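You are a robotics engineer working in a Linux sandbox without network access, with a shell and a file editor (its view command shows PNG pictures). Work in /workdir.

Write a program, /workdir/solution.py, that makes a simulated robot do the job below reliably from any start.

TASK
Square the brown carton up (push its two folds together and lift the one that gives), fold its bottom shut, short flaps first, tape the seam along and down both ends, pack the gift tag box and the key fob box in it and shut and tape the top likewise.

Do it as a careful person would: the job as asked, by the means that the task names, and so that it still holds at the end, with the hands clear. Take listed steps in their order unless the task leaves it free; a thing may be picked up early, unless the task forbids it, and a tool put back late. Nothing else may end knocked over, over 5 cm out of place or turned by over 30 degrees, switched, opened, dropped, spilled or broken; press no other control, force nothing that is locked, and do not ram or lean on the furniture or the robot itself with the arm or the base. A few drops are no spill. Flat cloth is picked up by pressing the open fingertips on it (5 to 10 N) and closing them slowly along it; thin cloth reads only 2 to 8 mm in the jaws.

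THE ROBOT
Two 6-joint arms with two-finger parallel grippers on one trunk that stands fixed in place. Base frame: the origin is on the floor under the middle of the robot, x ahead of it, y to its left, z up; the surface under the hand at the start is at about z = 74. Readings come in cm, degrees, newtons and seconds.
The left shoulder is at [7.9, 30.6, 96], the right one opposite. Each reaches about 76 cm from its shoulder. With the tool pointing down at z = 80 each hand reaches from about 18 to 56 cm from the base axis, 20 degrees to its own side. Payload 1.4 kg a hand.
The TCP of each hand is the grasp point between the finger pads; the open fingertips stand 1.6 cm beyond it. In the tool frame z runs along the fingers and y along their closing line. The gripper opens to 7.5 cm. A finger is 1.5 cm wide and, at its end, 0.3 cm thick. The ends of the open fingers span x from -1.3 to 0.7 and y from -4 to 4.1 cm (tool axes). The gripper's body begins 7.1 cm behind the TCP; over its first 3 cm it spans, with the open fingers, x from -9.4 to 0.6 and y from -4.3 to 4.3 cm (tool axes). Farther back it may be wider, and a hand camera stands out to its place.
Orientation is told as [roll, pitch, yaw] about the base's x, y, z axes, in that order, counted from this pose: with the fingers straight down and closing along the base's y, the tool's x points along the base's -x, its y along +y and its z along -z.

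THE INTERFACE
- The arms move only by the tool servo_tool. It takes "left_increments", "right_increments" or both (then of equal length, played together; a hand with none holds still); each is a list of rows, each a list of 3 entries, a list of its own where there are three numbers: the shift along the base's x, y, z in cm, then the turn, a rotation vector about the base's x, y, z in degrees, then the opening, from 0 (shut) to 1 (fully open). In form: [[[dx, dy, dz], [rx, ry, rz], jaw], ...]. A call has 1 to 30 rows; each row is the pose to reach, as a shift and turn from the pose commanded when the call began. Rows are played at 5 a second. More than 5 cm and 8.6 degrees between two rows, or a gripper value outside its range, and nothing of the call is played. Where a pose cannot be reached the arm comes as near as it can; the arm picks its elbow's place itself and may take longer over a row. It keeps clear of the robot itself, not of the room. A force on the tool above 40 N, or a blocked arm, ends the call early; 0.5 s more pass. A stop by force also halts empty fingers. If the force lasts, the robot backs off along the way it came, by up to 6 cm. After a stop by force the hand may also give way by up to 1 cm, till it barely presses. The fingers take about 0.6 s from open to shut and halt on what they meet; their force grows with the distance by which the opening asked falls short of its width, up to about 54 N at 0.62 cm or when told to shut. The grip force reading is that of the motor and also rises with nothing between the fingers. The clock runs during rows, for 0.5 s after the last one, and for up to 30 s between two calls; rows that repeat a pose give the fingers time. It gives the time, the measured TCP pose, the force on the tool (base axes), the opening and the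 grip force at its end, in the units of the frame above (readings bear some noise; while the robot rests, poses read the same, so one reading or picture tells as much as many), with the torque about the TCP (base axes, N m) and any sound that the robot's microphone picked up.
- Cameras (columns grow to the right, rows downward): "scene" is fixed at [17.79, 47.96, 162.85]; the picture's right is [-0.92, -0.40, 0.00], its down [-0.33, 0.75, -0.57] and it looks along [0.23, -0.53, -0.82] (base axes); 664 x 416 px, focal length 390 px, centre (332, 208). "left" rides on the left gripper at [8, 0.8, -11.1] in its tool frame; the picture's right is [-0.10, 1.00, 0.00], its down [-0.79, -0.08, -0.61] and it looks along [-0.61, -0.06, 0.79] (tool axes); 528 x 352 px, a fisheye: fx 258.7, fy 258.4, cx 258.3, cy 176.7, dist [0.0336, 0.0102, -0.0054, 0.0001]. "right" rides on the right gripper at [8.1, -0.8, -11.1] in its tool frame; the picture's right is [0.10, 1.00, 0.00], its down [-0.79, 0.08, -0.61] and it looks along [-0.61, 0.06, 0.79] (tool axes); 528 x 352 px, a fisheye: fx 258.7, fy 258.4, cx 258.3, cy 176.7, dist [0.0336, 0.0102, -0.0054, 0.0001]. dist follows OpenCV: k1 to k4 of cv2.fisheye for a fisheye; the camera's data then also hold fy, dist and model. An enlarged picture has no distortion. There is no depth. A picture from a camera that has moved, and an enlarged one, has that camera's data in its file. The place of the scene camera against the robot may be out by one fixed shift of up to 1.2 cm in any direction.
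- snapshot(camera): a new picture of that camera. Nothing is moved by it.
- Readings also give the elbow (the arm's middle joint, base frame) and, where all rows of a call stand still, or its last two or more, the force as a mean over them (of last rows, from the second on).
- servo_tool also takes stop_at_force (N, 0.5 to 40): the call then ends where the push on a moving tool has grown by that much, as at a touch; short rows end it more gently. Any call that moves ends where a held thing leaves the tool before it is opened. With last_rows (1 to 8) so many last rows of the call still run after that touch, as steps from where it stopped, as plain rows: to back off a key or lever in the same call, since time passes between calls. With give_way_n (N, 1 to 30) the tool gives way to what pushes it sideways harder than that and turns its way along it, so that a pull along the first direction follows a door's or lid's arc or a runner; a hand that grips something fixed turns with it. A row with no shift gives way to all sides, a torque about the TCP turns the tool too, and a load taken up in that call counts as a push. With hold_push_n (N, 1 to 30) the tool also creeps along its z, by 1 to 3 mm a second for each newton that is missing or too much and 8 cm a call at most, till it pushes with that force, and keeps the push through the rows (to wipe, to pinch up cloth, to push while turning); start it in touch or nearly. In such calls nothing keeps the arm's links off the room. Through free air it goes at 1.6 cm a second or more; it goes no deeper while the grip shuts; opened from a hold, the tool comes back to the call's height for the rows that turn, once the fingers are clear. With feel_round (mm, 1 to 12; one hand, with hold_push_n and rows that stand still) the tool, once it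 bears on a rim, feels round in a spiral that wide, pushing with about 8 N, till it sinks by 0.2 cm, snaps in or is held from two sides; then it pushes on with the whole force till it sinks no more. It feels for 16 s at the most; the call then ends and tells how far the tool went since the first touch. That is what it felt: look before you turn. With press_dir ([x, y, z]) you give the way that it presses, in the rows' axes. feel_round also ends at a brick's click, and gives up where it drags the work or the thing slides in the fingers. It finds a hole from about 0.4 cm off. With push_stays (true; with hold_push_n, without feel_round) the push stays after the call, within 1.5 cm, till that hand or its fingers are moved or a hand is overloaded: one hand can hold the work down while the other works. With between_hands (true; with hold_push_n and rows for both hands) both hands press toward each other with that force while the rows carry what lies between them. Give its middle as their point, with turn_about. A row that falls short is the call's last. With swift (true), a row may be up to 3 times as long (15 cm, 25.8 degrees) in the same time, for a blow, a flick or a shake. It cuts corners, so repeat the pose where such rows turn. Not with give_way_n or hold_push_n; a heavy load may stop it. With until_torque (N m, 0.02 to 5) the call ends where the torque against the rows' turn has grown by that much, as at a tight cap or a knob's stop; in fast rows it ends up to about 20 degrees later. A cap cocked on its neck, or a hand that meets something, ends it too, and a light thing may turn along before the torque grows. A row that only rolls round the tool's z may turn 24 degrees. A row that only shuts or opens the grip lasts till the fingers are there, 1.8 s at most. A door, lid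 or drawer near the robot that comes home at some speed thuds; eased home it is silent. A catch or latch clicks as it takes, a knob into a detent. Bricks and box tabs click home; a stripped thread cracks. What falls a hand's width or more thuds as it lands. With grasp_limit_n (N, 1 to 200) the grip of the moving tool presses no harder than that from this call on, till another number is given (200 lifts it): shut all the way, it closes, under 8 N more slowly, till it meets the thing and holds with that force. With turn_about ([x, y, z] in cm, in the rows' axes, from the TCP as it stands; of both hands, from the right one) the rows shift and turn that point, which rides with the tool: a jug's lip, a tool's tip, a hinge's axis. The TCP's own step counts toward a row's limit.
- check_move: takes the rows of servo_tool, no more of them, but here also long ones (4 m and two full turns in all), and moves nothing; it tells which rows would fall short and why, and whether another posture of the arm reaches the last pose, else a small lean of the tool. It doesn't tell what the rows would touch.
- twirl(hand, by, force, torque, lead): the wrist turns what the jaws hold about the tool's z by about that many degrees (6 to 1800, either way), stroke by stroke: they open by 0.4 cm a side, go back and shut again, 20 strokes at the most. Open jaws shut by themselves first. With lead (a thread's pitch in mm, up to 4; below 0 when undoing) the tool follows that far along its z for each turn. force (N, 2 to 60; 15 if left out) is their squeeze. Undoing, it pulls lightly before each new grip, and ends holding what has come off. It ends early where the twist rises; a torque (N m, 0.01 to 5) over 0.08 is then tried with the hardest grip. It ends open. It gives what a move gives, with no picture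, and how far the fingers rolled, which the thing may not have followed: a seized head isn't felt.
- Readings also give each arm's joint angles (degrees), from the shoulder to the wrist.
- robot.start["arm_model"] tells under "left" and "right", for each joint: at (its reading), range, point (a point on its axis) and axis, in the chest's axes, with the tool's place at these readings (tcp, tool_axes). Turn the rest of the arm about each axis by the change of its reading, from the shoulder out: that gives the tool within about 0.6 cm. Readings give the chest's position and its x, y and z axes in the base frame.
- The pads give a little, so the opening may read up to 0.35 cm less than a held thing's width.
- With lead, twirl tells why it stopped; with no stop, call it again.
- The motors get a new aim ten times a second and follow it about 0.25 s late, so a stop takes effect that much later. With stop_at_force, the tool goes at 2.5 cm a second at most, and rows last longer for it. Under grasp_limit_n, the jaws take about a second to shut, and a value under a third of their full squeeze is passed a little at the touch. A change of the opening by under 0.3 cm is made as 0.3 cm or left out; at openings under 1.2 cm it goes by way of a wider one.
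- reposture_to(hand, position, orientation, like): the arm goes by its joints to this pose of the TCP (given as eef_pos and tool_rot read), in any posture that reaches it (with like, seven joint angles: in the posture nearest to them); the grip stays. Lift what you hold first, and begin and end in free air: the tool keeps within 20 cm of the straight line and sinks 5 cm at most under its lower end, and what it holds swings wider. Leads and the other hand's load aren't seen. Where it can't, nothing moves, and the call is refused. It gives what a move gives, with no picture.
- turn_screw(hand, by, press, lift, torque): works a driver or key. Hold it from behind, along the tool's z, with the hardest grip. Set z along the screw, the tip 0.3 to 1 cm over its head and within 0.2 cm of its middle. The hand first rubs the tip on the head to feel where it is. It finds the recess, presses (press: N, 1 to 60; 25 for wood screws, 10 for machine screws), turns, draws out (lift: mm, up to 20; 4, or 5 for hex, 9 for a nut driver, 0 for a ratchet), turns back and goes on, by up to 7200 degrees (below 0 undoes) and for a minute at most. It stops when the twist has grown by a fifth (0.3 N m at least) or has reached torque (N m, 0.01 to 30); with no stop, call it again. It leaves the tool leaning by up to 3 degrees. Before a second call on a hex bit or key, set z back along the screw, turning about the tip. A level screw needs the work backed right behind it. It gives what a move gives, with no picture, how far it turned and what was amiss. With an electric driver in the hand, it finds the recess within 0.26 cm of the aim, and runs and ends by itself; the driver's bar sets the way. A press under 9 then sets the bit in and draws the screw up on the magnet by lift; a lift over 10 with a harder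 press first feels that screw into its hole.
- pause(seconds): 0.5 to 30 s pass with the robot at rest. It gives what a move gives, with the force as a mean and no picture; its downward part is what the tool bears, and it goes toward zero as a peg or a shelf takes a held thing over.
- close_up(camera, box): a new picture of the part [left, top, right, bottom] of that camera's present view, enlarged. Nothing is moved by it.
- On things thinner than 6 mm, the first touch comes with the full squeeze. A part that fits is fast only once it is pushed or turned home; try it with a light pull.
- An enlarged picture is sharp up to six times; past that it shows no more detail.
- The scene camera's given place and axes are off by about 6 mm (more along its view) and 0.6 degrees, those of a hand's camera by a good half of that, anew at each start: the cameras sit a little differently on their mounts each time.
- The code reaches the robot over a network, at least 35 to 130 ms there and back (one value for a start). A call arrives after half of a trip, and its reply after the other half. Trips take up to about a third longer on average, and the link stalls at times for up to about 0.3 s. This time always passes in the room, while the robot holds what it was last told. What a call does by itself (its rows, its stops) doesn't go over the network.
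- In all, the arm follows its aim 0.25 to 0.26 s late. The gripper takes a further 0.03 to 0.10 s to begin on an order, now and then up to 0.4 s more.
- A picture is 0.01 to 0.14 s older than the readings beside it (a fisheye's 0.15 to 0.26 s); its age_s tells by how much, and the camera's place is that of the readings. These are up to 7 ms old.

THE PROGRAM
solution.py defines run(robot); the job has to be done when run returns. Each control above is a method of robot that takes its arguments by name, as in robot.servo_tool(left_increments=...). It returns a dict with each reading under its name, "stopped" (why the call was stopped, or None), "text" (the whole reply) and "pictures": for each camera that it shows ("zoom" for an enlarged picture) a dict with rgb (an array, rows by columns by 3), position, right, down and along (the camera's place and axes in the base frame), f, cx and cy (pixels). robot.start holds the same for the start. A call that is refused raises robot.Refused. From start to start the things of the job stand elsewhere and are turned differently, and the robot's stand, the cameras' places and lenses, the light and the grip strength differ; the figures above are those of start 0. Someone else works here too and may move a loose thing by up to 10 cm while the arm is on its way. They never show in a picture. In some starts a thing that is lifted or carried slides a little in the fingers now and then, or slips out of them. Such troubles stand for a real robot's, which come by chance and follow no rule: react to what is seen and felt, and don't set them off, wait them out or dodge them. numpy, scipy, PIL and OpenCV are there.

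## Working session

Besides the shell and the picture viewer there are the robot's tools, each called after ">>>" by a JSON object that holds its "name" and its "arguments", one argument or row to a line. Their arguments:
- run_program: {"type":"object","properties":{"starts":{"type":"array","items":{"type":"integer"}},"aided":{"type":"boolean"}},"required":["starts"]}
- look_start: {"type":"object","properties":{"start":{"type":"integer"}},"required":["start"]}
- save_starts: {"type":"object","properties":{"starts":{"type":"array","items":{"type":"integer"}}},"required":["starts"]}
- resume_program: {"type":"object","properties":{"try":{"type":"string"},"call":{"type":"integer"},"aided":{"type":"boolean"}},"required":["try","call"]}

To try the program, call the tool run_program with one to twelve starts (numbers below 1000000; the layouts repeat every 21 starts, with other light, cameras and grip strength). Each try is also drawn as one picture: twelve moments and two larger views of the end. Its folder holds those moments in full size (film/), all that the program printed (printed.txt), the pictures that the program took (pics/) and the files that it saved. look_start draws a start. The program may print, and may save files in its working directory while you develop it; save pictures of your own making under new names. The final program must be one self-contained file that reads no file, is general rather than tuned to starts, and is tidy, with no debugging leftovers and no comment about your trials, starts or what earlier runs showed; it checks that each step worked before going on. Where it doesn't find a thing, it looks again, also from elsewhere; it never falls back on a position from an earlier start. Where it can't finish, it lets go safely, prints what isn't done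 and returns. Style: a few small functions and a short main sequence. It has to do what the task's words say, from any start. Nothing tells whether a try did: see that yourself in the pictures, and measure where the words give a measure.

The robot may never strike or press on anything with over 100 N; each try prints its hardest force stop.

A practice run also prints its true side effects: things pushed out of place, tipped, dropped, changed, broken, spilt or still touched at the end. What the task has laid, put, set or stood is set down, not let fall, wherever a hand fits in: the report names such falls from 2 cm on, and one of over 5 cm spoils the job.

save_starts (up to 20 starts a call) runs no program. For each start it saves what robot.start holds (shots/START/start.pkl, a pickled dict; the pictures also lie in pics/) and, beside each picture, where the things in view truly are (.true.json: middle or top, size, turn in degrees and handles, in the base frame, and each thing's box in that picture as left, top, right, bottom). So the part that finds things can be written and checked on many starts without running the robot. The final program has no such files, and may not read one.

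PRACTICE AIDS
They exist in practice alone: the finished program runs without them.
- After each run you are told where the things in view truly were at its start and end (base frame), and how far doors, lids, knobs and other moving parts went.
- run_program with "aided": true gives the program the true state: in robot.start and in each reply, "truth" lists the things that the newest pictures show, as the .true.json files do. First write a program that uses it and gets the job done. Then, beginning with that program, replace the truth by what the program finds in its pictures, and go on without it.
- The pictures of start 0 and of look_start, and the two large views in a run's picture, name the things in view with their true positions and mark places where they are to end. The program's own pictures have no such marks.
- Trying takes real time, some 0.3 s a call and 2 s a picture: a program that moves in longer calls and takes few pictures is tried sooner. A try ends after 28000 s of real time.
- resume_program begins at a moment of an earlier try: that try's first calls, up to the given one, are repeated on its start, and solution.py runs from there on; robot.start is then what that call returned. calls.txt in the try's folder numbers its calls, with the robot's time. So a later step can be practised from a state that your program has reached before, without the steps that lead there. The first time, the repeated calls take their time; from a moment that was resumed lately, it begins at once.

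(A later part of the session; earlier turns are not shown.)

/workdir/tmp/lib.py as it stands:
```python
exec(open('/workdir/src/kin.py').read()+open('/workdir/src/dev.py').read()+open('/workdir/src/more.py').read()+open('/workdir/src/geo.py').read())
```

```bash
cd /workdir && cat prog/b_rig.py
```

```text
# ---------------------------------------------------------------- moving

# A true tool pose; loads are the (point, force) pairs that act on the hand there.
Goal = namedtuple("Goal", "p R jaw loads", defaults=[None, ()])


def fingertip(tip, R, jaw=0.0, push=NONE):
    return Goal(tip - R @ TIP, R, jaw, [(tip, -push)])


class Arm:
    """One arm: its calibration, what it was last told and what it holds."""

    def __init__(self, rig, name, side):
        self.rig, self.name, self.side = rig, name, side
        self.shoulder = vec(6, 30 * side, 96)
        self.home = Goal(vec(25, 22 * side, 111), aim(-45 * side, 40), 1.0)
        self.errors = np.zeros(15)  # joint zeros, tool shift, camera shift, camera turn
        self.order, self.give = self.read(), np.zeros(6)  # the commanded angles, and how far loads bend them
        self.jaw, self.held, self.grasp = 1.0, None, None
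        middle = vec(35, 25 * side, 90)
        self.drift = np.radians(levers(self.shoulder, inverse(self.shoulder, middle, DOWN), middle))
        camera, (p, R, _, _) = rig.reading["pictures"][name], forward(self.shoulder, self.order)
        self.mount = R.T @ (camera["position"] - p), R.T @ camera_axes(camera)

    @property
    def other(self):
        return self.rig.arms[self.side > 0]

    def base(self, errors=None):
        """The true shoulder: whatever the joint zeros, the readings are nearly right in the middle of the range."""
        errors = self.errors if errors is None else errors
        return self.shoulder + errors[6:9] - errors[:6] @ self.drift

    def read(self):
        R = Rotation.from_euler("xyz", self.rig.reading[self.name + "_tool_rot"], degrees=True).as_matrix() @ DOWN
        return inverse(self.shoulder, vec(*self.rig.reading[self.name + "_eef_pos"]), R)

    def joints(self):
        return self.read() + self.errors[:6]

    def pose(self):
        return forward(self.base(), self.joints())[:2]

    def tip(self):
        p, R = self.pose()
        return p + R @ TIP

    def gap(self):
        return self.rig.reading[self.name + "_finger_gap"]

    def push(self, point, loads=()):
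        """The force that the hand puts out at a point, beyond bearing the known loads."""
        base, q = self.base(), self.joints()
        torque = (self.order - self.read()) * STIFFNESS + sum(levers(base, q, at) @ force for at, force in loads)
        return np.linalg.lstsq(levers(base, q, point) / FRICTION[:, None], torque / FRICTION, rcond=None)[0]

    def solve(self, goal):
        """The command for a goal, and how far the goal's loads bend the joints."""
        q = inverse(self.base(), goal.p, goal.R)
        give = sum((levers(self.base(), q, at) @ force for at, force in goal.loads), np.zeros(6)) / STIFFNESS
        return q - give - self.errors[:6], give

    def slack(self, goals):
        return min(margin(self.solve(goal)[0]) for goal in goals)

    def move(self, *goals, **pace):
        self.rig.move({self: goals}, **pace)

    def grip(self, jaw, force=200):
        self.rig.play({self: [(self.order, jaw)]}, 1, 1, rest=4, grasp_limit_n=force)

    def spheres(self, postures, jaw):
        """Centres and radii of spheres over the hand, what it holds and the links, for many postures."""
        p, R, chain, _ = forward(self.base(), postures)
        load = [(solid.surface() - self.grasp[0]) @ self.grasp[1] for solid in self.held.form.solids] if self.held else []
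        points = np.vstack(hand_parts(jaw) + load)
        links = [chain[i] + (chain[i + 1] - chain[i]) * t for i, n in ((1, 3), (2, 6), (3, 2))
                 for t in np.linspace(0, 1, n + 1)[1:]]
        centres = np.concatenate([p[:, None] + points @ R.transpose(0, 2, 1), np.stack(links, 1)], 1)
        return centres, np.r_[np.zeros(len(points)), np.full(len(links), 3.5)]

    def clearance(self, postures, jaw, skip=None):
        """For each posture, the least distance to the room, the things, the other arm and the shoulder."""
        centres, radii = self.spheres(postures, jaw)
        things = [thing for thing in self.rig.things if thing not in (skip, self.held, self.other.held)]
        gaps = np.min([s.distance(centres) for s in ROOM + [s for thing in things for s in thing.solids()]], axis=0)
        points, sizes = self.other.spheres(self.other.joints()[None], self.other.jaw)
        apart = (cdist(centres.reshape(-1, 3), points[0]) - sizes).min(1).reshape(gaps.shape) - 2.5
        own = np.where(radii, np.inf, length(centres - self.shoulder) - 5.5)
        return (np.min([gaps, apart, own], axis=0) - radii).min(1)

    def room(self, goals, jaw, skip=None):
        return self.clearance(np.array([inverse(self.base(), goal.p, goal.R) for goal in goals]), jaw, skip)

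    def route(self, corners, jaw):
        """Postures along a route in joint space, and by how much it keeps clear of everything."""
        legs = [np.linspace(a, b, int(np.abs(b - a).max() / 3) + 2)[1:] for a, b in zip(corners, corners[1:])]
        postures = np.vstack([corners[0], *legs])
        gaps = self.clearance(postures, jaw)
        gone = np.r_[0, np.cumsum(length(np.diff(forward(NONE, postures)[0], axis=0)))]
        need = np.minimum(2.5, np.minimum(gaps[0] + gone / 6, gaps[-1] + (gone[-1] - gone) / 6) - .4)
        return postures, (gaps - need).min()

    def detours(self, start, end):
        """Routes to try: straight, over the top, by way of home, then through random postures."""
        def raised(q, height):
            p, R, _, _ = forward(NONE, q)
            return np.clip(inverse(NONE, p + Z * height, R), LIMITS[:, 0] + 8, LIMITS[:, 1] - 8)
        yield [start, end]
        for height in (5, 10, 16):
            yield [start, raised((start + end) / 2, height), end]
            yield [start, raised(start, height), raised(end, height), end]
        yield [start, raised(start, 5), inverse(self.shoulder, *self.home[:2]), raised(end, 5), end]
        chance = np.random.default_rng(0)
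        for spread in np.linspace(6, 30, 150):
            yield [start, *(raised(q + chance.normal(0, spread, 6), 6) for q in (start, end)), end]

    def travel(self, goal):
        """Goes to a goal through free air, round whatever is in the way."""
        (order, give), zeros = self.solve(goal), self.errors[:6]
        check(margin(order) >= 0, f"the {self.name} arm can't reach {goal.p.round()}")
        jaw, best = self.jaw if goal.jaw is None else goal.jaw, (None, -np.inf)
        for corners in self.detours(self.order + self.give + zeros, order + give + zeros):
            best = max(best, self.route(corners, max(jaw, self.jaw)), key=lambda route: route[1])
            if best[1] >= 0:
                break
        check(best[1] > -1, f"the {self.name} arm has no free way to {goal.p.round()}")
        postures = best[0] - np.linspace(self.give, give, len(best[0])) - zeros
        self.give = give
        self.rig.play({self: [(q, jaw) for q in spaced(postures)]}, step=4.8, turn=8.4)

    def look(self):
        self.rig.call("pause", seconds=.5)
        return View(self, self.rig.robot.snapshot(camera=self.name)["pictures"][self.name])


class Rig:
    """The two arms and what is known of the things around them."""

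    def __init__(self, robot):
        self.robot, self.reading, self.heard = robot, robot.start, []
        self.carton = Thing("brown carton", "brown", FLAT, (48, -22, -85))
        self.tags = Box("gift tag box", "green", (12.5, 5.2, 7.5), (50, 10, 0))
        self.fobs = Box("key fob box", "red", (11, 5, 6), (50, 10, 0))
        self.gun = Gun("tape gun", "blue", (43, -53, 0))
        self.things = [self.carton, self.tags, self.fobs, self.gun]
        self.arms = self.left, self.right = Arm(self, "left", 1), Arm(self, "right", -1)

    def call(self, control, arms=(), **options):
        try:
            self.reading = getattr(self.robot, control)(**options)
        except self.robot.Refused as refusal:
            self.reading = {**self.reading, "text": "", "stopped": str(refusal)}
        lines = self.reading["text"].splitlines()
        self.heard += [sound for line in lines if line.startswith("heard:") for sound in line[6:].strip().split(", ")]
        trouble = self.reading["stopped"] or next((line for line in lines if "out of reach" in line), None)
        for arm in arms if trouble else ():
            arm.order, arm.give = arm.read(), np.zeros(6)
        check(not trouble, trouble)

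    def play(self, orders, step, turn, rest=0, **options):
        """Leads the arms together through lists of (joint command, jaw), on straight lines."""
        rows = {arm: [] for arm in orders}
        start = last = {arm: forward(arm.shoulder, arm.order)[:2] for arm in orders}
        for stage in zip(*orders.values()):
            ends = {arm: forward(arm.shoulder, q)[:2] for arm, (q, _) in zip(orders, stage)}
            legs = {arm: (p - last[arm][0], to_rotvec(R @ last[arm][1].T)) for arm, (p, R) in ends.items()}
            count = int(max(max(length(d) / step, length(w) / turn) for d, w in legs.values())) + 1
            for arm, (_, jaw) in zip(orders, stage):
                arm.jaw = arm.jaw if jaw is None else jaw
                (p, R), (d, w) = last[arm], legs[arm]
                rows[arm] += [(p + d * t, from_rotvec(w * t) @ R, float(arm.jaw)) for t in np.arange(1, count + 1) / count]
            last = ends
        rows = {arm: way + way[-1:] * rest for arm, way in rows.items()}
        while any(rows.values()):
            count = min(min(30, within_half_turn(start[arm][1], way)) for arm, way in rows.items())
            for arm, way in rows.items():
                (p0, R0), rows[arm], start[arm] = start[arm], way[count:], way[count - 1][:2]
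                options[arm.name + "_increments"] = [[(p - p0).tolist(), to_rotvec(R @ R0.T).tolist(), jaw]
                                                     for p, R, jaw in way[:count]]
                arm.order = inverse(arm.shoulder, *start[arm])
            self.call("servo_tool", orders, **options)

    def move(self, ways, step=1.0, turn=6.0, rest=0):
        """Moves one arm, or both together, through lists of goals."""
        for arm, goals in ways.items():
            check(arm.slack(goals) >= 0, f"the {arm.name} arm can't reach all of the way to {goals[-1].p.round()}")
        for arm, goals in ways.items():
            arm.give = arm.solve(goals[-1])[1]
        self.play({arm: [(arm.solve(goal)[0], goal.jaw) for goal in goals] for arm, goals in ways.items()},
                  step, turn, rest)

    def travel(self, goals):
        """Takes the arms to their goals one after the other; one that is in the way makes room."""
        arms = sorted(goals, key=lambda arm: -arm.room([goals[arm]], 1.0)[0])
        if arms[0].room([goals[arms[0]]], 1.0)[0] < 1.5:
            arms[0].other.travel(arms[0].other.home)
        for arm in arms:
            arm.travel(goals[arm])

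    def both(self, goal, *stages, **pace):
        """Moves both arms through goal(arm, *stage) for each stage."""
        self.move({arm: [goal(arm, *stage) for stage in stages] for arm in self.arms}, **pace)


def within_half_turn(R0, rows):
    return next((i for i, row in enumerate(rows) if np.trace(row[1] @ R0.T) < -.9), len(rows))


def spaced(postures):
    """The same route with one posture for each row that the servo plays."""
    p, R, _, _ = forward(NONE, postures)
    turns = length(to_rotvec(R[1:] @ R[:-1].transpose(0, 2, 1)))
    rows = np.r_[0, np.cumsum(np.maximum(length(np.diff(p, axis=0)) / 3.5, turns / 7.5) + 1e-6)]
    marks = np.linspace(0, rows[-1], int(rows[-1]) + 2)[1:]
    return np.column_stack([np.interp(marks, rows, q) for q in postures.T])
```

```bash
cd /workdir && cat prog/c_see.py; cat dev/hook.py; cat rs.sh b.sh lg.sh sm.sh
```

```text
# ---------------------------------------------------------------- seeing

LENS, PICTURE = np.array([[260, 0, 400], [0, 260, 260], [0, 0, 1.0]]), (800, 360)
CAMERA, SIGHT = vec(8, 0, -11.1), vec(-sin(16), 0, cos(16))  # in the tool frame; the sight line clears the fingers

Colour = namedtuple("Colour", "hue span faint full tint")  # faint and full are saturations; the tint marks edges
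COLOURS = {"brown": Colour(32, 11, .2, .27, X - Z), "green": Colour(155, 42, .22, .36, Y - X),
           "red": Colour(-8, 22, .2, .55, X - Y), "blue": Colour(215, 12, .36, .46, Z - X)}
ERROR_SIZES = np.repeat([.7, 2.5, .3, .25, .4], 3)
Edges = namedtuple("Edges", "view weights pixels normals sizes sought")
Fit = namedtuple("Fit", "count share overlap pose form")


def camera_axes(picture):
    return from_rotvec(to_rotvec(np.column_stack([picture[axis] for axis in ("right", "down", "along")])))


def sample(image, pixels, order=1):
    return map_coordinates(image, [pixels[..., 1], pixels[..., 0]], order=order)


def cover(outlines):
    mask = np.zeros(PICTURE[::-1], np.uint8)
    for pixels in outlines:
        cv2.fillConvexPoly(mask, cv2.convexHull(np.int32(pixels * 8)), 1, shift=3)
    return mask


def white_balanced(rgb, free):
    plain, cast = np.log(rgb[(free > 0) & (rgb.max(2) < 250) & (rgb.min(2) > 50)][::9]), np.zeros(3)
    for spread in (.5, .25, .15):
        grey = plain[np.ptp(plain - cast, axis=1) < spread]
        cast = grey.mean(0) if len(grey) > 200 else cast
    return np.float32(rgb * np.exp(cast.mean() - cast))


def evidence(hsv, colour):
    """How much each pixel speaks for the colour, from -1 to 1; all but brown things carry pale labels."""
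    depth = np.clip((hsv[..., 1] - colour.faint) / (colour.full - colour.faint), -1, 1)
    own = np.where(np.abs(wrap(hsv[..., 0] - colour.hue)) < colour.span, depth, -1)
    if colour is not COLOURS["brown"]:
        patches = cv2.findContours(np.uint8(own > .1), cv2.RETR_EXTERNAL, cv2.CHAIN_APPROX_SIMPLE)[0]
        own = np.maximum(own, np.where(cover(patches), .3, -1))
    return own


class View:
    """A hand camera's picture with the lens's bending taken out and the robot's own parts blanked."""

    def __init__(self, arm, picture):
        self.arm, self.q = arm, arm.read()
        lens = np.array([[picture["f"], 0, picture["cx"] - .5], [0, picture["fy"], picture["cy"] - .5], [0, 0, 1]])
        maps = cv2.fisheye.initUndistortRectifyMap(lens, vec(*picture["dist"]), np.eye(3), LENS, PICTURE, cv2.CV_32F)
        rgb = cv2.remap(cv2.GaussianBlur(np.float32(picture["rgb"]), (0, 0), .6), *maps, cv2.INTER_LINEAR)
        (p, R), (centres, radii) = arm.pose(), arm.other.spheres(arm.other.joints()[None], arm.other.jaw)
        parts = [p + part @ R.T for part in hand_parts(arm.gap() / OPENING)[:2]]
        parts += [centre + Solid.CUBE * (radius + 1.5) for centre, radius in zip(centres[0], radii)]
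        blank = cover(self.project(part) for part in parts if self.local(part)[:, 2].min() > 1) | (rgb.max(2) < 4)
        self.free = 1 - cv2.dilate(blank, np.ones((11, 11)))
        self.rgb = white_balanced(rgb, self.free)
        hsv = cv2.cvtColor(self.rgb, cv2.COLOR_RGB2HSV)
        self.evidence = {name: evidence(hsv, colour) * self.free for name, colour in COLOURS.items()}
        self.tint = {name: self.rgb @ np.float32(colour.tint) for name, colour in COLOURS.items()}

    def local(self, points, errors=None):
        errors = self.arm.errors if errors is None else errors
        (p, R, _, _), (place, axes) = forward(self.arm.base(errors), self.q + errors[:6]), self.arm.mount
        return (points - p - R @ (place + errors[9:12])) @ (R @ from_rotvec(errors[12:]) @ axes)

    def project(self, points, errors=None):
        seen = self.local(points, errors) @ LENS.T
        return seen[..., :2] / np.maximum(seen[..., 2:], 1)


def shown(thing, pose=None, form=None):
    return thing.solids(pose, form)[thing.coloured]


def corners_of(solids):
    return np.vstack([solid.corners() for solid in solids])


def outline(view, solids):
    """Points along the silhouette, as weights of the corners, with their pixels and outward normals."""
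    corners = corners_of(solids)
    pixels, picks, local = view.project(corners), np.eye(len(corners)), view.local(corners)
    hulls, weights, normals, first = [], [], [], 0
    for solid in solids:
        own = first + np.arange(len(solid.corners()))
        first += len(own)
        if solid.half[2] < CARD:  # a card's cut edges are dark: only its nearer face shows its colour
            own = min(own[::2], own[1::2], key=lambda face: length(local[face].mean(0)))
        hulls.append(own[cv2.convexHull(np.float32(pixels[own]), returnPoints=False)[:, 0]])
        for a, b in zip(hulls[-1], np.roll(hulls[-1], -1)):
            count = min(int(length(pixels[b] - pixels[a]) / 5 + .5), 30)
            shares = (np.arange(count)[:, None] + .5) / max(count, 1)
            weights.append(picks[a] * (1 - shares) + picks[b] * shares)
            normals.append(np.tile(unit(pixels[b] - pixels[a])[::-1] * vec(1, -1), (count, 1)))
    weights, normals = np.vstack(weights), np.vstack(normals)
    body, pixels = cover(pixels[hull] for hull in hulls), view.project(weights @ corners)
    outside = np.max([sample(body, pixels + normals * reach, 0) for reach in (3, 7)], axis=0)
    seen = sample(view.free, pixels, 0) * sample(body, pixels - 3 * normals, 0) > outside
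    return weights[seen], pixels[seen], normals[seen]


def match(view, colour, solids, window):
    """Where the picture has the colour's edge, within a window across the silhouette that widens nearby."""
    weights, pixels, normals = outline(view, solids)
    sizes = np.clip(30 / view.local(weights @ corners_of(solids))[:, 2], 1, 2)
    steps = np.arange(-2 * window - 3, 2 * window + 3.1, .5)

    def across(image, shift, order=1):
        return sample(image, pixels[:, None] + normals[:, None] * (steps + shift)[:, None], order)
    tint = view.tint[colour]
    drop = across(tint, -1.5) - across(tint, 1.5)
    likely = drop * (across(tint, 3) < .6 * across(tint, -3)) * (across(view.evidence[colour], -3, 0) > 0)
    likely *= across(view.free, 3, 0) * (np.abs(steps) <= window * sizes[:, None])
    peak = likely.max(1, keepdims=True)
    crest = np.maximum(drop - .6 * peak, 1e-9) * (np.abs(steps - steps[likely.argmax(1), None]) < 3)
    pixels, found = pixels + normals * (crest @ steps / crest.sum(1))[:, None], peak[:, 0] > 4
    return Edges(view, weights[found], pixels[found], normals[found], sizes[found], len(pixels))


def misfit(edges, corners, errors=None):
    return ((edges.view.project(edges.weights @ corners, errors) - edges.pixels) * edges.normals).sum(1) / edges.sizes


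def overlap(thing, views, pose=None, form=None):
    """How many pixels within the thing's silhouette have its colour, less those that haven't."""
    solids = shown(thing, pose, form)
    return sum((view.evidence[thing.colour] * cover(view.project(s.corners()) for s in solids)).sum() for view in views)


def rough_poses(thing, form, views, spans):
    """The likeliest poses on a grid about the believed one: those where most of the thing has its colour."""
    solids = shown(thing, NONE, form)
    inner = np.vstack([s.centre + (s.corners() - s.centre) * share for s in solids for share in (.8, .4)])
    inner = inner[np.random.default_rng(0).permutation(len(inner))[:64]]
    grid = [np.arange(-(span // step), span // step + 1) * step for span, step in zip(spans, (1.2, 1.2, 7))]
    offsets = np.array(list(product(*grid)))
    poses = thing.pose + offsets
    points = inner @ rot(Z, -poses[:, 2]) + (poses * vec(1, 1, 0))[:, None]
    score = sum(sample(view.evidence[thing.colour], view.project(points), 0).sum(1) for view in views)
    score = score - length(offsets / spans)
    for _ in range(4):
        best = poses[score.argmax()]
        yield best
        score[length((poses - best) / vec(4, 4, 25)) < 1] = -np.inf


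def refine(thing, form, views, start):
    """Fits the pose, and how the form is bent, to the edges in the pictures."""
    def misfits(x):
        corners = corners_of(shown(thing, x[:3], form.bent(x[3:])))
        return np.concatenate([misfit(e, corners) for e in edges])

    def residuals(x):
        tamed = np.arctan(misfits(x) * 2 / window) * window / 2
        return np.r_[tamed * 3 / np.sqrt(len(tamed) + 15), (x - prior) / sizes]
    x = prior = np.r_[start, 0, 0, 0, 0]
    sizes = vec(1, 1, 3, 1, 1, 1, 1)
    for window in (16, 10, 6, 4):
        edges = [match(view, thing.colour, shown(thing, x[:3], form.bent(x[3:])), window) for view in views]
        x = least_squares(residuals, x, x_scale=sizes, max_nfev=6).x
    count, pose, form = (np.abs(misfits(x)) < 2.5).sum(), x[:3], form.bent(x[3:])
    return Fit(count, count / max(sum(e.sought for e in edges), 1), overlap(thing, views, pose, form), pose, form)


def worth(fit):
    return fit.overlap * (1 + fit.share)


def best_fit(thing, form, views, spans):
    fits = [refine(thing, form, views, thing.pose)]
    for pose in rough_poses(thing, form, views, spans):
        if not any(near(pose, fit.pose, 2, 8) and fit.share > .5 for fit in fits):
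            fits.append(refine(thing, form, views, pose))
        if max(fits, key=worth).share > .7:
            break
    return max(fits, key=worth)


def recognise(thing, views, forms=(), spans=(11, 11, 35)):
    """Updates the thing's pose, and which of the forms it has, and tells whether the pictures show it."""
    fit = max((best_fit(thing, form, views, spans) for form in forms or [thing.form]), key=worth)
    found = fit.count >= 15 and fit.share >= .45 and fit.overlap > 0
    if found:
        thing.pose, thing.form = fit.pose, fit.form
    return found


def viewpoints(arm, thing):
    """Free postures from which the hand's camera has the thing above the fingers."""
    target, goals = thing.middle(), []
    distances = (38, 46) if target[2] > TABLE + 6 else (27, 35, 45)
    for azimuth, steep, distance, roll in product(range(-120, 121, 15), (10, 25, 40, 55), distances, (-30, 0, 30)):
        R = aim(azimuth, steep - 16, roll)
        goals.append(Goal(target - R @ (SIGHT * distance + CAMERA), R, 1.0))
    options = [(inverse(arm.base(), goal.p, goal.R), goal) for goal in goals]
    options = [(q, goal) for q, goal in options if margin(q) > 8 and q[2] > 55]
    free = arm.clearance(np.array([q for q, _ in options]), 1.0) > 4.5 if options else []
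    return [option for option, ok in zip(options, free) if ok]


def survey(arm, thing):
    """Pictures of the thing: from the nearest place, then from postures that differ as much as they can."""
    taken = []
    while options := viewpoints(arm, thing):
        q, goal = (max(options, key=lambda option: length(option[0] - taken).min()) if taken else
                   min(options, key=lambda option: length(option[0] - arm.joints())))
        taken.append(q)
        arm.travel(goal)
        yield arm.look()


def find(thing, arms, forms=(), spans=(11, 11, 35)):
    """Looks for the thing about its believed place, then more widely and from elsewhere."""
    surveys, views = [survey(arm, thing) for arm in arms], []
    for wider in (1, 1.4, 1.8):
        views = views[-len(arms):] + [view for pictures in surveys for view in islice(pictures, 1)]
        if views and recognise(thing, views, forms, vec(*spans) * wider):
            return views
    raise Failed(f"the {thing.name} isn't to be seen")


def confirm(thing, arms):
    """Looks from where the hands are, just before they touch the thing: it may have been moved."""
    pose, views = thing.pose, [arm.look() for arm in arms]
    check(recognise(thing, views) and near(thing.pose, pose, 1.8, 8), f"the {thing.name} has been moved")


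def calibrate(rig, count):
    """Fits the errors of both arms and their cameras, and the flat carton's pose, to many pictures of it."""
    def residuals(x):
        corners, errors = corners_of(shown(carton, x[:3])), dict(zip(rig.arms, x[3:].reshape(2, -1)))
        return np.concatenate([misfit(e, corners, errors[e.view.arm]) * .4 for e in edges] + [x[3:] / sizes[3:]])
    carton, views, sizes = rig.carton, [], np.r_[1, 1, 2, ERROR_SIZES, ERROR_SIZES]
    for arm in rig.arms:
        arm.other.travel(arm.other.home)
        views += [arm.other.look(), *islice(survey(arm, carton), count)]
    poses = [next(rough_poses(carton, FLAT, [view], (11, 11, 21))) for view in views]
    for window in (20, 16, 8, 4, 3):
        edges = [match(view, carton.colour, shown(carton, pose), window) for view, pose in zip(views, poses)]
        x = least_squares(residuals, np.r_[carton.pose, rig.left.errors, rig.right.errors], loss="soft_l1",
                          f_scale=window / 10, x_scale=sizes, max_nfev=8).x
        carton.pose, (rig.left.errors, rig.right.errors) = x[:3], x[3:].reshape(2, -1)
        poses = [carton.pose] * len(views)
    return (np.abs(residuals(x)[:-30]) < .6).sum() / max(sum(e.sought for e in edges), 1)


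# ================= dev hook
import sys, pickle, zlib
np.set_printoptions(precision=1, suppress=True, linewidth=200)
D = dict(n=0, seen={}, shots=[], states={}, last={}, theta=2, recs=[], rig=None, t=0, fit=None)
NAMES = {"F": "brown carton", "R": "brown carton right wall", "B": "brown carton back wall", "L": "brown carton left wall"}
for _s, _n in (("F", "front"), ("R", "right"), ("B", "back"), ("L", "left")):
    NAMES[_s + "BF"], NAMES[_s + "TF"] = f"brown carton {_n} bottom flap", f"brown carton {_n} top flap"
def panels(theta, flaps):
    u, w, n = np.eye(3); s = u * cos(theta) + n * sin(theta); L = -11 * u + n * CARD / 2; out = []
    for name, a, e, ln, hh, inward in (("F", L, u, 22, 5.05, n), ("R", L + 22 * u, s, 15, 4.7, np.cross(s, w)), ("B", L + 15 * s, u, 22, 5.05, -n), ("L", L, s, 15, 4.7, -np.cross(s, w))):
        mid = a + e * ln / 2 - inward * CARD / 2; out.append((name, mid))
        for end, sg in (("B", -1), ("T", 1)):
            f = flaps.get(name + end + "F", 0); out.append((name + end + "F", mid + sg * w * hh + (sg * w * cos(f) + inward * sin(f)) * 3.8))
    return out
def true_carton(S=None):
    S = S or D["seen"]; now = lambda k: S[NAMES[k]]["now"]
    th = [now(k) if k != "B" else 180 - now(k) for k in "LRB" if NAMES[k] in S]
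    theta = D["theta"] = th[0] if th else D["theta"]
    flaps = {k: now(k) for k in NAMES if len(k) == 3 and NAMES[k] in S}
    B = panels(theta, flaps); mid = np.mean([b[1] for b in B if len(b[0]) == 1], 0)
    M = np.array([b[1] - mid for b in B if NAMES[b[0]] in S]); P = np.array([S[NAMES[b[0]]]["centre"] for b in B if NAMES[b[0]] in S])
    if len(P) < 3: return None
    A = Rotation.align_vectors(P - P.mean(0), M - M.mean(0))[0].as_matrix()
    return P.mean(0) - A @ M.mean(0), A, theta, flaps
def true_pose(thing):
    S = D["seen"]
    if thing.colour == "brown":
        t = true_carton()
        if t is None: return None, ""
        c, A, th, fl = t; up = np.abs(A[2]).argmax()
        return vec(*c[:2], bearing(A[:, 1 if up == 0 else 0])), f"z{c[2]:.1f} tilt{np.degrees(np.arccos(min(1,abs(A[2, up])))):.0f} th{th:.0f} " + " ".join(f"{k[:2]}{v:.0f}" for k, v in fl.items() if abs(v) > 3)
    t = S.get({"tape gun": "blue tape gun"}.get(thing.name, thing.name))
    if t is None: return None, ""
    return (vec(*t["handles"][0][:2], t["yaw"]), "") if thing.colour == "blue" else (vec(*t["centre"][:2], t["yaw"] + 90), f"z{t['centre'][2]:.1f}")
def where(k=2):
    f, N = sys._getframe(1), []
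    while f:
        if f.f_code.co_name[0] not in "<_" and f.f_code.co_name != "print" and f.f_code.co_name not in ("call", "play", "move", "both", "roll", "run", "go", "where", "log", "recognise", "tell"): N.append(f.f_code.co_name)
        if f.f_code.co_name == "run": break
        f = f.f_back
    return "<".join(N[:k])
LOG, _print, MAX_TROUBLE = open("log.txt", "w"), print, 4
def log(*a): _print(f"[{D['n']} {D['t']:.0f}s]", *a, file=LOG, flush=True)
def print(*a):
    log(*a); _print(f"[{D['n']}]", *a); D["troubles"] = D.get("troubles", 0) + (a[0] == "Trouble:")
    if D["troubles"] > MAX_TROUBLE: raise Abort
class Abort(BaseException): pass
def tell(thing, tag=""):
    p, info = true_pose(thing)
    if p is None: return log(tag, thing.name, thing.pose, "no truth")
    e = thing.pose - p; e[2] = wrap(e[2], period=180)
    log(tag, thing.name.split()[1], thing.pose, "err", e, info)
def state(rig):
    return dict(arms=[(a.errors, a.order, a.give, a.jaw, a.mount, a.held and a.held.name, a.grasp) for a in rig.arms], n=D["n"], extra={k: v for k, v in vars(rig).items() if isinstance(v, (int, float, np.ndarray, bool))},
                things={t.name: (t.pose.copy(), tuple(t.form) if isinstance(t.form, Form) else None, t in rig.things, getattr(t, "home", None)) for t in (rig.carton, rig.tags, rig.fobs, rig.gun)})
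def restore(rig, S):
    T = {t.name: t for t in rig.things}; D["n"] = S["n"]; vars(rig).update(S.get("extra", {}))
    for a, s in zip(rig.arms, S["arms"]): a.errors, a.order, a.give, a.jaw, a.mount, held, a.grasp = s; a.held = T.get(held)
    for name, (pose, form, there, home) in S["things"].items():
        t = T[name]; t.pose = pose; t.home = home
        if form: t.form = Form(*form)
        if not there: rig.things.remove(t)
class _Robot:
    def __init__(s, r): s.r, s.start, s.Refused = r, r.start, r.Refused
    def __getattr__(s, name):
        def _f(**k):
            rig = D["rig"]
            if rig: D["states"][D["n"]] = pickle.dumps(state(rig))
            D["n"] += 1
            try: r = getattr(s.r, name)(**k)
            except s.Refused as e: log("REFUSED", where(), e); raise
            D["t"] = r.get("t", D["t"])
            if r.get("truth"): D["seen"] = {t["name"]: t for t in r["truth"]}
            if r.get("stopped"): log("STOP", where(), r["stopped"])
            for l in r["text"].splitlines():
                if l.startswith("heard:") or "out of reach" in l: log(where(), l[:150])
            if rig:
                for t in (rig.tags, rig.fobs, rig.gun):
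                    p = true_pose(t)[0]
                    if p is not None:
                        if t.name in D["last"] and length(p[:2] - D["last"][t.name][:2]) > 1.5 and t not in (rig.left.held, rig.right.held): log("MOVED", t.name, D["last"][t.name], p, where())
                        D["last"][t.name] = p
            if name == "snapshot" and k["camera"] != "scene":
                D["shots"].append((k["camera"], r["pictures"][k["camera"]], {**{a: b for a, b in rig.reading.items() if a not in ("pictures", "truth")}, "errors": (rig.left.errors.copy(), rig.right.errors.copy()), "seen": D["seen"], "n": D["n"]}))
            return r
        return _f
_look, _recognise, _best_fit, _calibrate, _run, _move = Arm.look, recognise, best_fit, calibrate, run, Rig.move
def look(arm):
    v = _look(arm); v.index = len(D["shots"]) - 1; return v
Arm.look = look
def best_fit(*a):
    f = _best_fit(*a); D["fit"].append(f); return f
def recognise(thing, views, forms=(), *a, **k):
    D["fit"] = []; before = thing.pose.copy(); D["recs"].append((D["n"], thing.name, before, [tuple(f) for f in forms or [thing.form] if isinstance(f, Form)], [v.index for v in views], a, k, where()))
    ok = _recognise(thing, views, forms, *a, **k); f = max(D["fit"], key=worth)
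    tell(thing, f"{'' if ok else 'NOT FOUND '}{where()} #{len(D['recs']) - 1} {f.count}/{f.share:.2f} d{length((thing.pose - before)[:2]):.1f} " + (f.form[0][:2] + ",".join(f"{x:.0f}" for x in f.form[1:5]) if isinstance(f.form, Form) and f.form != FLAT else ""))
    return ok
def calibrate(rig, count):
    s = _calibrate(rig, count); tell(rig.carton, f"calib {s:.2f} L{rig.left.errors[:9]} R{rig.right.errors[:9]}"); return s
def move(rig, ways, *a, **k):
    _move(rig, ways, *a, **k); w = where(1)
    if w == "run_tape" and rig.right in ways:
        C, a = seam(rig.carton), rig.right; p, R = a.pose(); G = R @ a.grasp[1].T; r = roller(rig)
        log("  roller", C.of(r), "push", a.push(r, [(p + G @ (rig.gun.balance - a.grasp[0]), -Z * rig.gun.weight)]) @ C.axes, "axis", np.degrees(G[:, 2] @ C.axes)[::2], "slope %.0f" % np.degrees(np.arctan2(-G[2, 0], -G[:, 0] @ C.U)), "slack %.0f" % a.slack(ways[a]), true_pose(rig.carton)[0], true_pose(rig.carton)[1][:14])
    elif any(x in w for x in VERBOSE):
        t = true_pose(rig.carton)
        log(" ", w, *[f"{arm.name[0]} miss{arm.pose()[0] - g[-1].p}" for arm, g in ways.items()], t[0], t[1])
Rig.move = move
VERBOSE = ("slide", "push_folds", "tumble", "centre", "short", "crease", "drag", "shut_flaps", "run_tape", "lower_in")
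RESUME, ONLY = None, None
class _Rig(Rig):
    def __init__(s, robot):
        if RESUME and not robot.start.get("pictures", {}).keys() >= {"left", "right"}:
            robot.start = {**robot.start, "pictures": {h: dict(position=NONE, right=X, down=Y, along=Z) for h in ("left", "right")}}
        super().__init__(robot); D["rig"] = s
        if RESUME: restore(s, pickle.loads(RESUME))
Rig = _Rig
def run(robot):
    r = _Robot(robot); D["seen"] = {t["name"]: t for t in robot.start.get("truth", [])}
    if ONLY: STEPS[:] = ONLY
    STEPS[:] = [(n, (lambda rig, n=n, f=f: (log("=====", n), f(rig)))) for n, f in STEPS]
    try: _run(r)
    except Abort: pass
    finally:
        pickle.dump((robot.start, D["shots"], D["seen"], D["recs"]), open("data.pkl", "wb")); pickle.dump(D["states"], open("states.pkl", "wb"))
#!/bin/bash
# rs.sh RUN CALL 'python: ONLY = ...' : build for resume_program
cd /workdir; python3 - "$@" > tmp/_resume.py <<'P'
import sys,pickle
S=pickle.load(open(f'runs/{sys.argv[1]}/states.pkl','rb')); n=int(sys.argv[2])
a,b=pickle.loads(S[n-1]),pickle.loads(S.get(n,S[n-1])); b['n']=n
b['arms']=[(y[0],x[1],x[2],x[3],*y[4:]) for x,y in zip(a['arms'],b['arms'])]
print('RESUME =',repr(pickle.dumps(b))); print(sys.argv[3])
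P
./b.sh dev/hook.py tmp/_resume.py
#!/bin/bash
# b.sh [hook.py ...] : solution.py = prog/*.py + hooks
cd /workdir; cat prog/*.py > solution.py
for f in "$@"; do cat "$f" >> solution.py; done
python3 -m pyflakes solution.py 2>/dev/null; python3 -c "compile(open('solution.py').read(),'s','exec')"
#!/bin/bash
# lg.sh RUN [from-call] [to-call] [width]
cd /workdir; awk -v a=${2:-0} -v b=${3:-9999} '{n=substr($1,2)+0; if(n>=a&&n<=b) print}' runs/$1/log.txt | sed 's/ tilt0//; s/  */ /g; s/\[ /[/g; s/ \]/]/g; s/ carton \[/ [/' | cut -c1-${4:-190}
#!/bin/bash
# sm.sh RUN : the notable lines of a log
cd /workdir; ./lg.sh $1 0 9999 ${2:-170} | grep -E "=====|Trouble|NOT FOUND|STOP|REFUSED|MOVED|calib|find<(square|turn_to|fold_flaps|tape_shut|place|lay_out)|heard: [^r]|heard: .*[^p]$|Done|Not done|out of reach" | grep -v "find<tape_shut.* gun"
```

```bash
cd /workdir && cat dev/marg.py tmp/t5.py; cat tmp/x3.py; cat dev/ed.py; ls runs | tail -30; ls shots
```

```text
"""Margins of a primitive without playing it."""
exec(open('/workdir/dev/lib.py').read())
REC=[]
def note(rig,ways):
    f=sys._getframe(2)
    while f.f_code.co_name in('move','both','roll','go','<lambda>'): f=f.f_back
    for stage in zip(*ways.values()):
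        for arm,g in zip(ways,stage):
            arm.order,arm.give=arm.solve(g); arm.jaw=arm.jaw if g.jaw is None else g.jaw
        C=[];r=dict(m=(99,''),stand=99,sh=99)
        for arm in rig.arms:
            q=arm.order; h,b=arm.held,arm.errors; arm.held=None; arm.errors=b*0
            c,rad=arm.spheres(q[None],arm.jaw); arm.held,arm.errors=h,b; C.append((c[0],rad))
            if arm in ways:
                r['m']=min(r['m'],(margin(q),arm.name[0]+str(np.minimum(q-LIMITS[:,0],LIMITS[:,1]-q).argmin()+1)))
                r['stand']=min(r['stand'],min((s.distance(c[0])-rad)[rad==0].min() for s in ROOM[1:3])); r['sh']=min(r['sh'],length(c[0]-arm.shoulder)[rad==0].min())
        (a,ra),(b,rb)=C; r['apart']=(cdist(a,b)-ra[:,None]-rb).min(); r['at']=f'{f.f_code.co_name}:{f.f_lineno}'; REC.append(r)
Rig.move=lambda rig,ways,**k: note(rig,ways)
Arm.travel=lambda arm,g: note(arm.rig,{arm:[g]})
Arm.grip=lambda arm,jaw,f=0: setattr(arm,'jaw',jaw)
Arm.read=lambda arm: arm.order+arm.give if hasattr(arm,'give') else inverse(arm.shoulder,*arm.home[:2])
Rig.call=lambda *a,**k: None
def check(*a): pass
def confirm(*a): pass
_m=Mock(globals(),13)
def fresh(seed=0):
    rig=Rig(_m); rng=np.random.default_rng(seed)
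    if seed:
        for arm in rig.arms: arm.errors[:6]=np.r_[rng.normal(0,.6,3),rng.choice([-1,1])*rng.uniform(1,4.5),rng.normal(0,1.2),rng.normal(0,2.5)]
    return rig,rng
def trial(label,fn,pose,form,n=8,jit=(.7,.7,2.5)):
    R=[]
    for seed in range(n):
        rig,rng=fresh(seed); REC.clear(); rig.carton.pose=vec(*pose)+(rng.normal(0,1,3)*jit if seed else 0); rig.carton.form=form; fn(rig)
        R.append([min((r[k],r['at']) for r in REC) for k in ('m','apart','stand','sh')])
    w=[min(x) for x in zip(*R)]
    print(f"{label} {pose} margin {R[0][0][0][0]:.1f}/{w[0][0][0]:.1f} {w[0][0][1]}@{w[0][1].split(':')[1]}",*[f"{k} {a[0]:.1f}/{b[0]:.1f}@{b[1].split(':')[1]}" for k,a,b in zip(('apart','stand','sh'),R[0][1:],w[1:])])
exec(open('/workdir/dev/marg.py').read())
Arm.tip=lambda arm: (lambda p,R,*_: p+R@TIP)(*forward(arm.base(),arm.order+arm.give+arm.errors[:6]))
Arm.pose=lambda arm: forward(arm.base(),arm.order+arm.give+arm.errors[:6])[:2]
for x in (40,41.5,43,44.5):
    trial('square',lambda rig: push_folds(rig,.72),(x,-9,-90),FLAT,8,(.5,.5,1.5))
def tb(rig):
    q=QUARTERS[rig.carton.form.stance]; tumble(rig,{a:tumbling(a,q) for a in rig.arms})
for y in (-3,):
  for x in (39,40,41,42,43,44,45,46):
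    trial('lying',tb,(x,y,-90),Form('lying',75),8,(.3,.5,1.5))
def tips(rig, tag):
    c, A, th, fl = true_carton(); out = []
    for a in rig.arms:
        p, R = a.pose(); g = a.gap() / 2
        P = [(p + R @ vec(0, s * g, 1.6) - c) @ A for s in (1, -1)]
        z = R[:, 2] @ A
        out.append(f"{a.name[0]} {P[0]}{P[1]} z{np.degrees(np.arcsin(z[1:]))} F{a.push(p + R @ TIP)}")
    log(tag, c, "rot %.0f" % np.degrees(np.arctan2(-A[2, 1], A[0, 1])), "th%.0f" % th, *out)
def _t(rig):
    rig.carton.pose = vec(43.2, -2.8, -92)
    q = QUARTERS["lying"]; ways = {arm: tumbling(arm, q) for arm in rig.arms}
    for first, last, step in ((1, 3, .7), (3, 10, .8), (10, 13, .5)):
        rig.move({arm: way[first:last] for arm, way in ways.items()}, step=step, turn=4); tips(rig, last - 1)
ONLY = [("t", _t)]; VERBOSE = (); tidy_up = lambda rig: 0
def sub(f,a,b):
    f={'a':'a_model','b':'b_rig','c':'c_see','d':'d_handle','e':'e_carton','f':'f_main'}.get(f,f); f=f if '/' in f else f'/workdir/prog/{f}.py'
    s=open(f).read(); assert s.count(a)==1,(f,a,s.count(a)); open(f,'w').write(s.replace(a,b))
def span(f,a,b,new):
    """replace from a up to (not including) b"""
    f={'a':'a_model','b':'b_rig','c':'c_see','d':'d_handle','e':'e_carton','f':'f_main'}.get(f,f); f=f if '/' in f else f'/workdir/prog/{f}.py'
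    s=open(f).read(); assert s.count(a)==1,(f,a,s.count(a)); i=s.index(a); j=s.index(b,i+1) if b else len(s); open(f,'w').write(s[:i]+new+s[j:])
076_start13
077_start13
078_start13
079_start13
080_start13
081_start13
082_start13
083_start13
084_start13
085_start10
085_start16
085_start20
085_start8
086_start12
086_start19
087_start19
088_start10
088_start13
089_start16
089_start8
090_start8
091_start8
092_start8
093_start16
094_start20
094_start6
095_start6
096_start6
097_start6
098_start6
0
1
10
11
12
13
14
15
16
17
18
19
2
3
4
5
6
7
8
9
```

```bash
cd /workdir && ./lg.sh 094_start6 100 260 170 | head -70; for r in runs/08[0-9]_start* runs/09*_start*; do echo $r $(grep -h "find<square_up" $r/log.txt 2>/dev/null | tail -1 | sed 's/  */ /g' | cut -c1-150); done
```

```text
[125 198s] calib 0.94 L[-0.1 0.6 0.9 1.2 -2. -0.4 -0.1 0.1 -0.1] R[-0.2 0.4 -0.1 -2.2 0.5 2.3 0.1 -0.1 0.] [43.2 -10.2 -89.6] err [0.1 -0.3 -0.6] z74.6 th2 
[128 204s] find<make_room #9 69/0.79 d0.2 gun [42.5 -52.5 0.5] err [-0.3 -0.6 0.5] 
[133 214s] confirm<take #10 82/1.00 d0.3 gun [42.2 -52.5 -0.1] err [-0.6 -0.6 -0.1] 
[141 230s] relocate<make_room #11 83/1.00 d0.7 gun [46.9 -46.6 -101.7] err [-0.2 -0.5 -0.7] 
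[141 230s] ===== squaring the carton up
[147 240s] confirm<meet_folds #12 223/0.93 d0.2 [43. -10.3 -89.6] err [-0.1 -0.3 -0.5] z74.6 th2 
[156 255s] push_folds l miss[-0.1 -0.4 0.2] r miss[-0.3 0.5 -0.2] [43. -9.6 -89.8] z75.0 th5 
[157 256s] push_folds l miss[-0.1 -0.6 0.3] r miss[-0.2 0.8 0.3] [43.1 -9.5 -90.] z75.3 th7 
[158 260s] push_folds l miss[0. -0. 0.1] r miss[0. -0.8 -0.5] [43.2 -9.1 -89.7] z78.0 tilt7 th11 
[160 271s] push_folds l miss[0.1 0.4 0.1] r miss[0.1 -0.9 1.6] [43.1 2.3 -90.6] z80.6 tilt3 th135 LT3
[162 282s] push_folds l miss[0.1 0.4 0.1] r miss[-0. 0. -0.] [42.9 -2.7 -90.8] z81.9 th91 
[163 284s] push_folds l miss[-0. 0. -0.4] r miss[0.1 0.1 0.1] [42.9 -2.7 -90.8] z81.9 th91 
[169 292s] find<square_up #13 236/0.75 d1.8 ly90,0,0,0 [43.2 -2.8 -92.] err [0.2 -0.1 -1.2] z81.9 th91 
[169 292s] ===== folding the bottom shut
[175 308s] confirm<tumble #14 243/0.69 d0.6 ly95,0,0,0 [42.8 -3.2 -87.9] err [-0.2 -0.5 2.9] z81.9 th91 
[176 312s] tumble l miss[0. -0.2 0.4] r miss[-0.2 0.2 0.2] [43.6 -2.6 -91.4] z81.9 th90 
[177 318s] tumble l miss[0.5 -0.2 1.5] r miss[0.3 0.1 1.4] [43.1 -0.7 -89.1] z87.2 tilt37 th88 FT7
[178 321s] tumble l miss[-0. -0.2 0.2] r miss[-0. 0.1 0.] [43.6 -0.3 -91.] z81.8 th84 
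[179 322s] tumble l miss[0. -0.2 -0.1] r miss[-0.1 0.1 0.] [43.6 -0.3 -91.] z81.8 th84 
[185 329s] find<turn_to #15 200/0.71 d1.5 ly96,0,0,0 [43.9 -0.4 88.2] err [0.3 -0.1 -0.8] z81.8 th84 
[191 338s] confirm<centre #16 223/0.57 d0.2 ly96,0,0,0 [43.7 -0.3 94.6] err [0.1 -0.1 5.5] z81.8 th84 
[192 345s] centre l miss[-0.2 -0.1 -0.2] r miss[-0. -0.1 0.] [44.7 -3.8 -85.1] z81.4 th69 
[198 351s] find<turn_to #17 293/0.85 d1.6 ly111,0,0,0 [44.8 -4. 94.] err [0.1 -0.2 -0.8] z81.4 th69 
[204 361s] confirm<centre #18 257/0.70 d0.2 ly110,0,0,0 [44.7 -4. 94.8] err [0. -0.2 -0.1] z81.4 th69 
[205 367s] centre l miss[-0.1 -0.2 0.] r miss[0.1 0.2 0.2] [43. -3.7 -93.3] z81.3 th68 
[211 375s] find<turn_to #19 223/0.69 d0.8 ly112,0,0,0 [43.2 -3.8 86.2] err [0.2 -0.1 -0.5] z81.3 th68 
[217 388s] confirm<tumble #20 163/0.56 d0.5 ly109,0,0,0 [42.8 -4.2 88.4] err [-0.2 -0.4 1.7] z81.3 th68 
[218 392s] tumble l miss[-0.2 -0.2 0.2] r miss[-0.1 0.2 0.7] [43.1 -3.6 -93.7] z81.9 th90 
[219 398s] tumble l miss[0.1 -0.1 0.4] r miss[-0. 0.2 0.3] [43.5 -0.7 -89.5] z84.1 tilt8 th91 
[220 401s] tumble l miss[0. -0. 0.2] r miss[-0. 0.2 -0.1] [44. -0.8 -89.] z81.9 th90 
[221 402s] tumble l miss[-0.1 -0.2 0.2] r miss[-0.1 0.1 -0.] [44. -0.8 -89.] z81.9 th90 
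[227 409s] find<turn_to #21 206/0.72 d1.7 ly88,0,0,0 [44.2 -1.2 90.5] err [0.2 -0.4 -0.5] z81.9 th90 
[233 418s] confirm<centre #22 227/0.54 d0.3 ly91,0,0,0 [43.9 -1. 92.9] err [-0.1 -0.2 1.9] z81.9 th90 
[234 425s] centre l miss[-0. -0.1 -0.2] r miss[-0. -0. 0.] [44.9 -3.6 -85.3] z81.3 th69 
[240 431s] find<turn_to #23 273/0.81 d1.9 ly111,0,0,0 [45. -3.8 93.5] err [0.2 -0.2 -1.2] z81.3 th69 
[246 442s] confirm<tumble #24 174/0.57 d0.3 ly108,0,0,0 [44.8 -4. 95.9] err [-0.1 -0.4 1.2] z81.3 th69 
[247 446s] tumble l miss[-0. -0.1 0.4] r miss[-0.1 0.1 0.6] [45. -3.6 -85.5] z81.9 th89 
[248 452s] tumble l miss[0.6 -0.3 1.4] r miss[0.6 0.1 1.4] [42.6 -0.8 -88.6] z87.8 tilt44 th88 FT8
[249 455s] tumble l miss[0. -0.1 0.2] r miss[-0. 0.1 0.1] [41.1 -0.7 -87.4] z81.9 th87 
[250 456s] tumble l miss[0.1 -0.1 0.3] r miss[-0.1 0.1 0.] [41.1 -0.7 -87.4] z81.9 th87 
[256 463s] find<turn_to #25 183/0.61 d1.2 ly92,0,0,0 [41.3 -1. 91.9] err [0.2 -0.3 -0.7] z81.9 th87 
[256 463s] Trouble: it didn't work to turn the carton
runs/080_start13
runs/081_start13
runs/082_start13
runs/083_start13
runs/084_start13
runs/085_start10
runs/085_start16
runs/085_start20
runs/085_start8
runs/086_start12
runs/086_start19
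runs/087_start19
runs/088_start10
runs/088_start13
runs/089_start16 [165 297s] find<square_up #12 282/0.87 d1.7 ly65,0,0,0 carton [ 39.5 -5.9 -91.6] err [ 0. -0.1 -0.7] z81.2 tilt0 th65
runs/089_start8 [207 363s] find<square_up #20 163/0.51 d1.0 ly86,0,0,0 carton [ 40. -3. -92.3] err [-0.1 -0.3 -1.3] z81.9 tilt0 th89
runs/090_start8
runs/091_start8
runs/092_start8
runs/093_start16
runs/094_start20
runs/094_start6 [169 292s] find<square_up #13 236/0.75 d1.8 ly90,0,0,0 carton [ 43.2 -2.8 -92. ] err [ 0.2 -0.1 -1.2] z81.9 tilt0 th91
runs/095_start6
runs/096_start6
runs/097_start6
runs/098_start6
```

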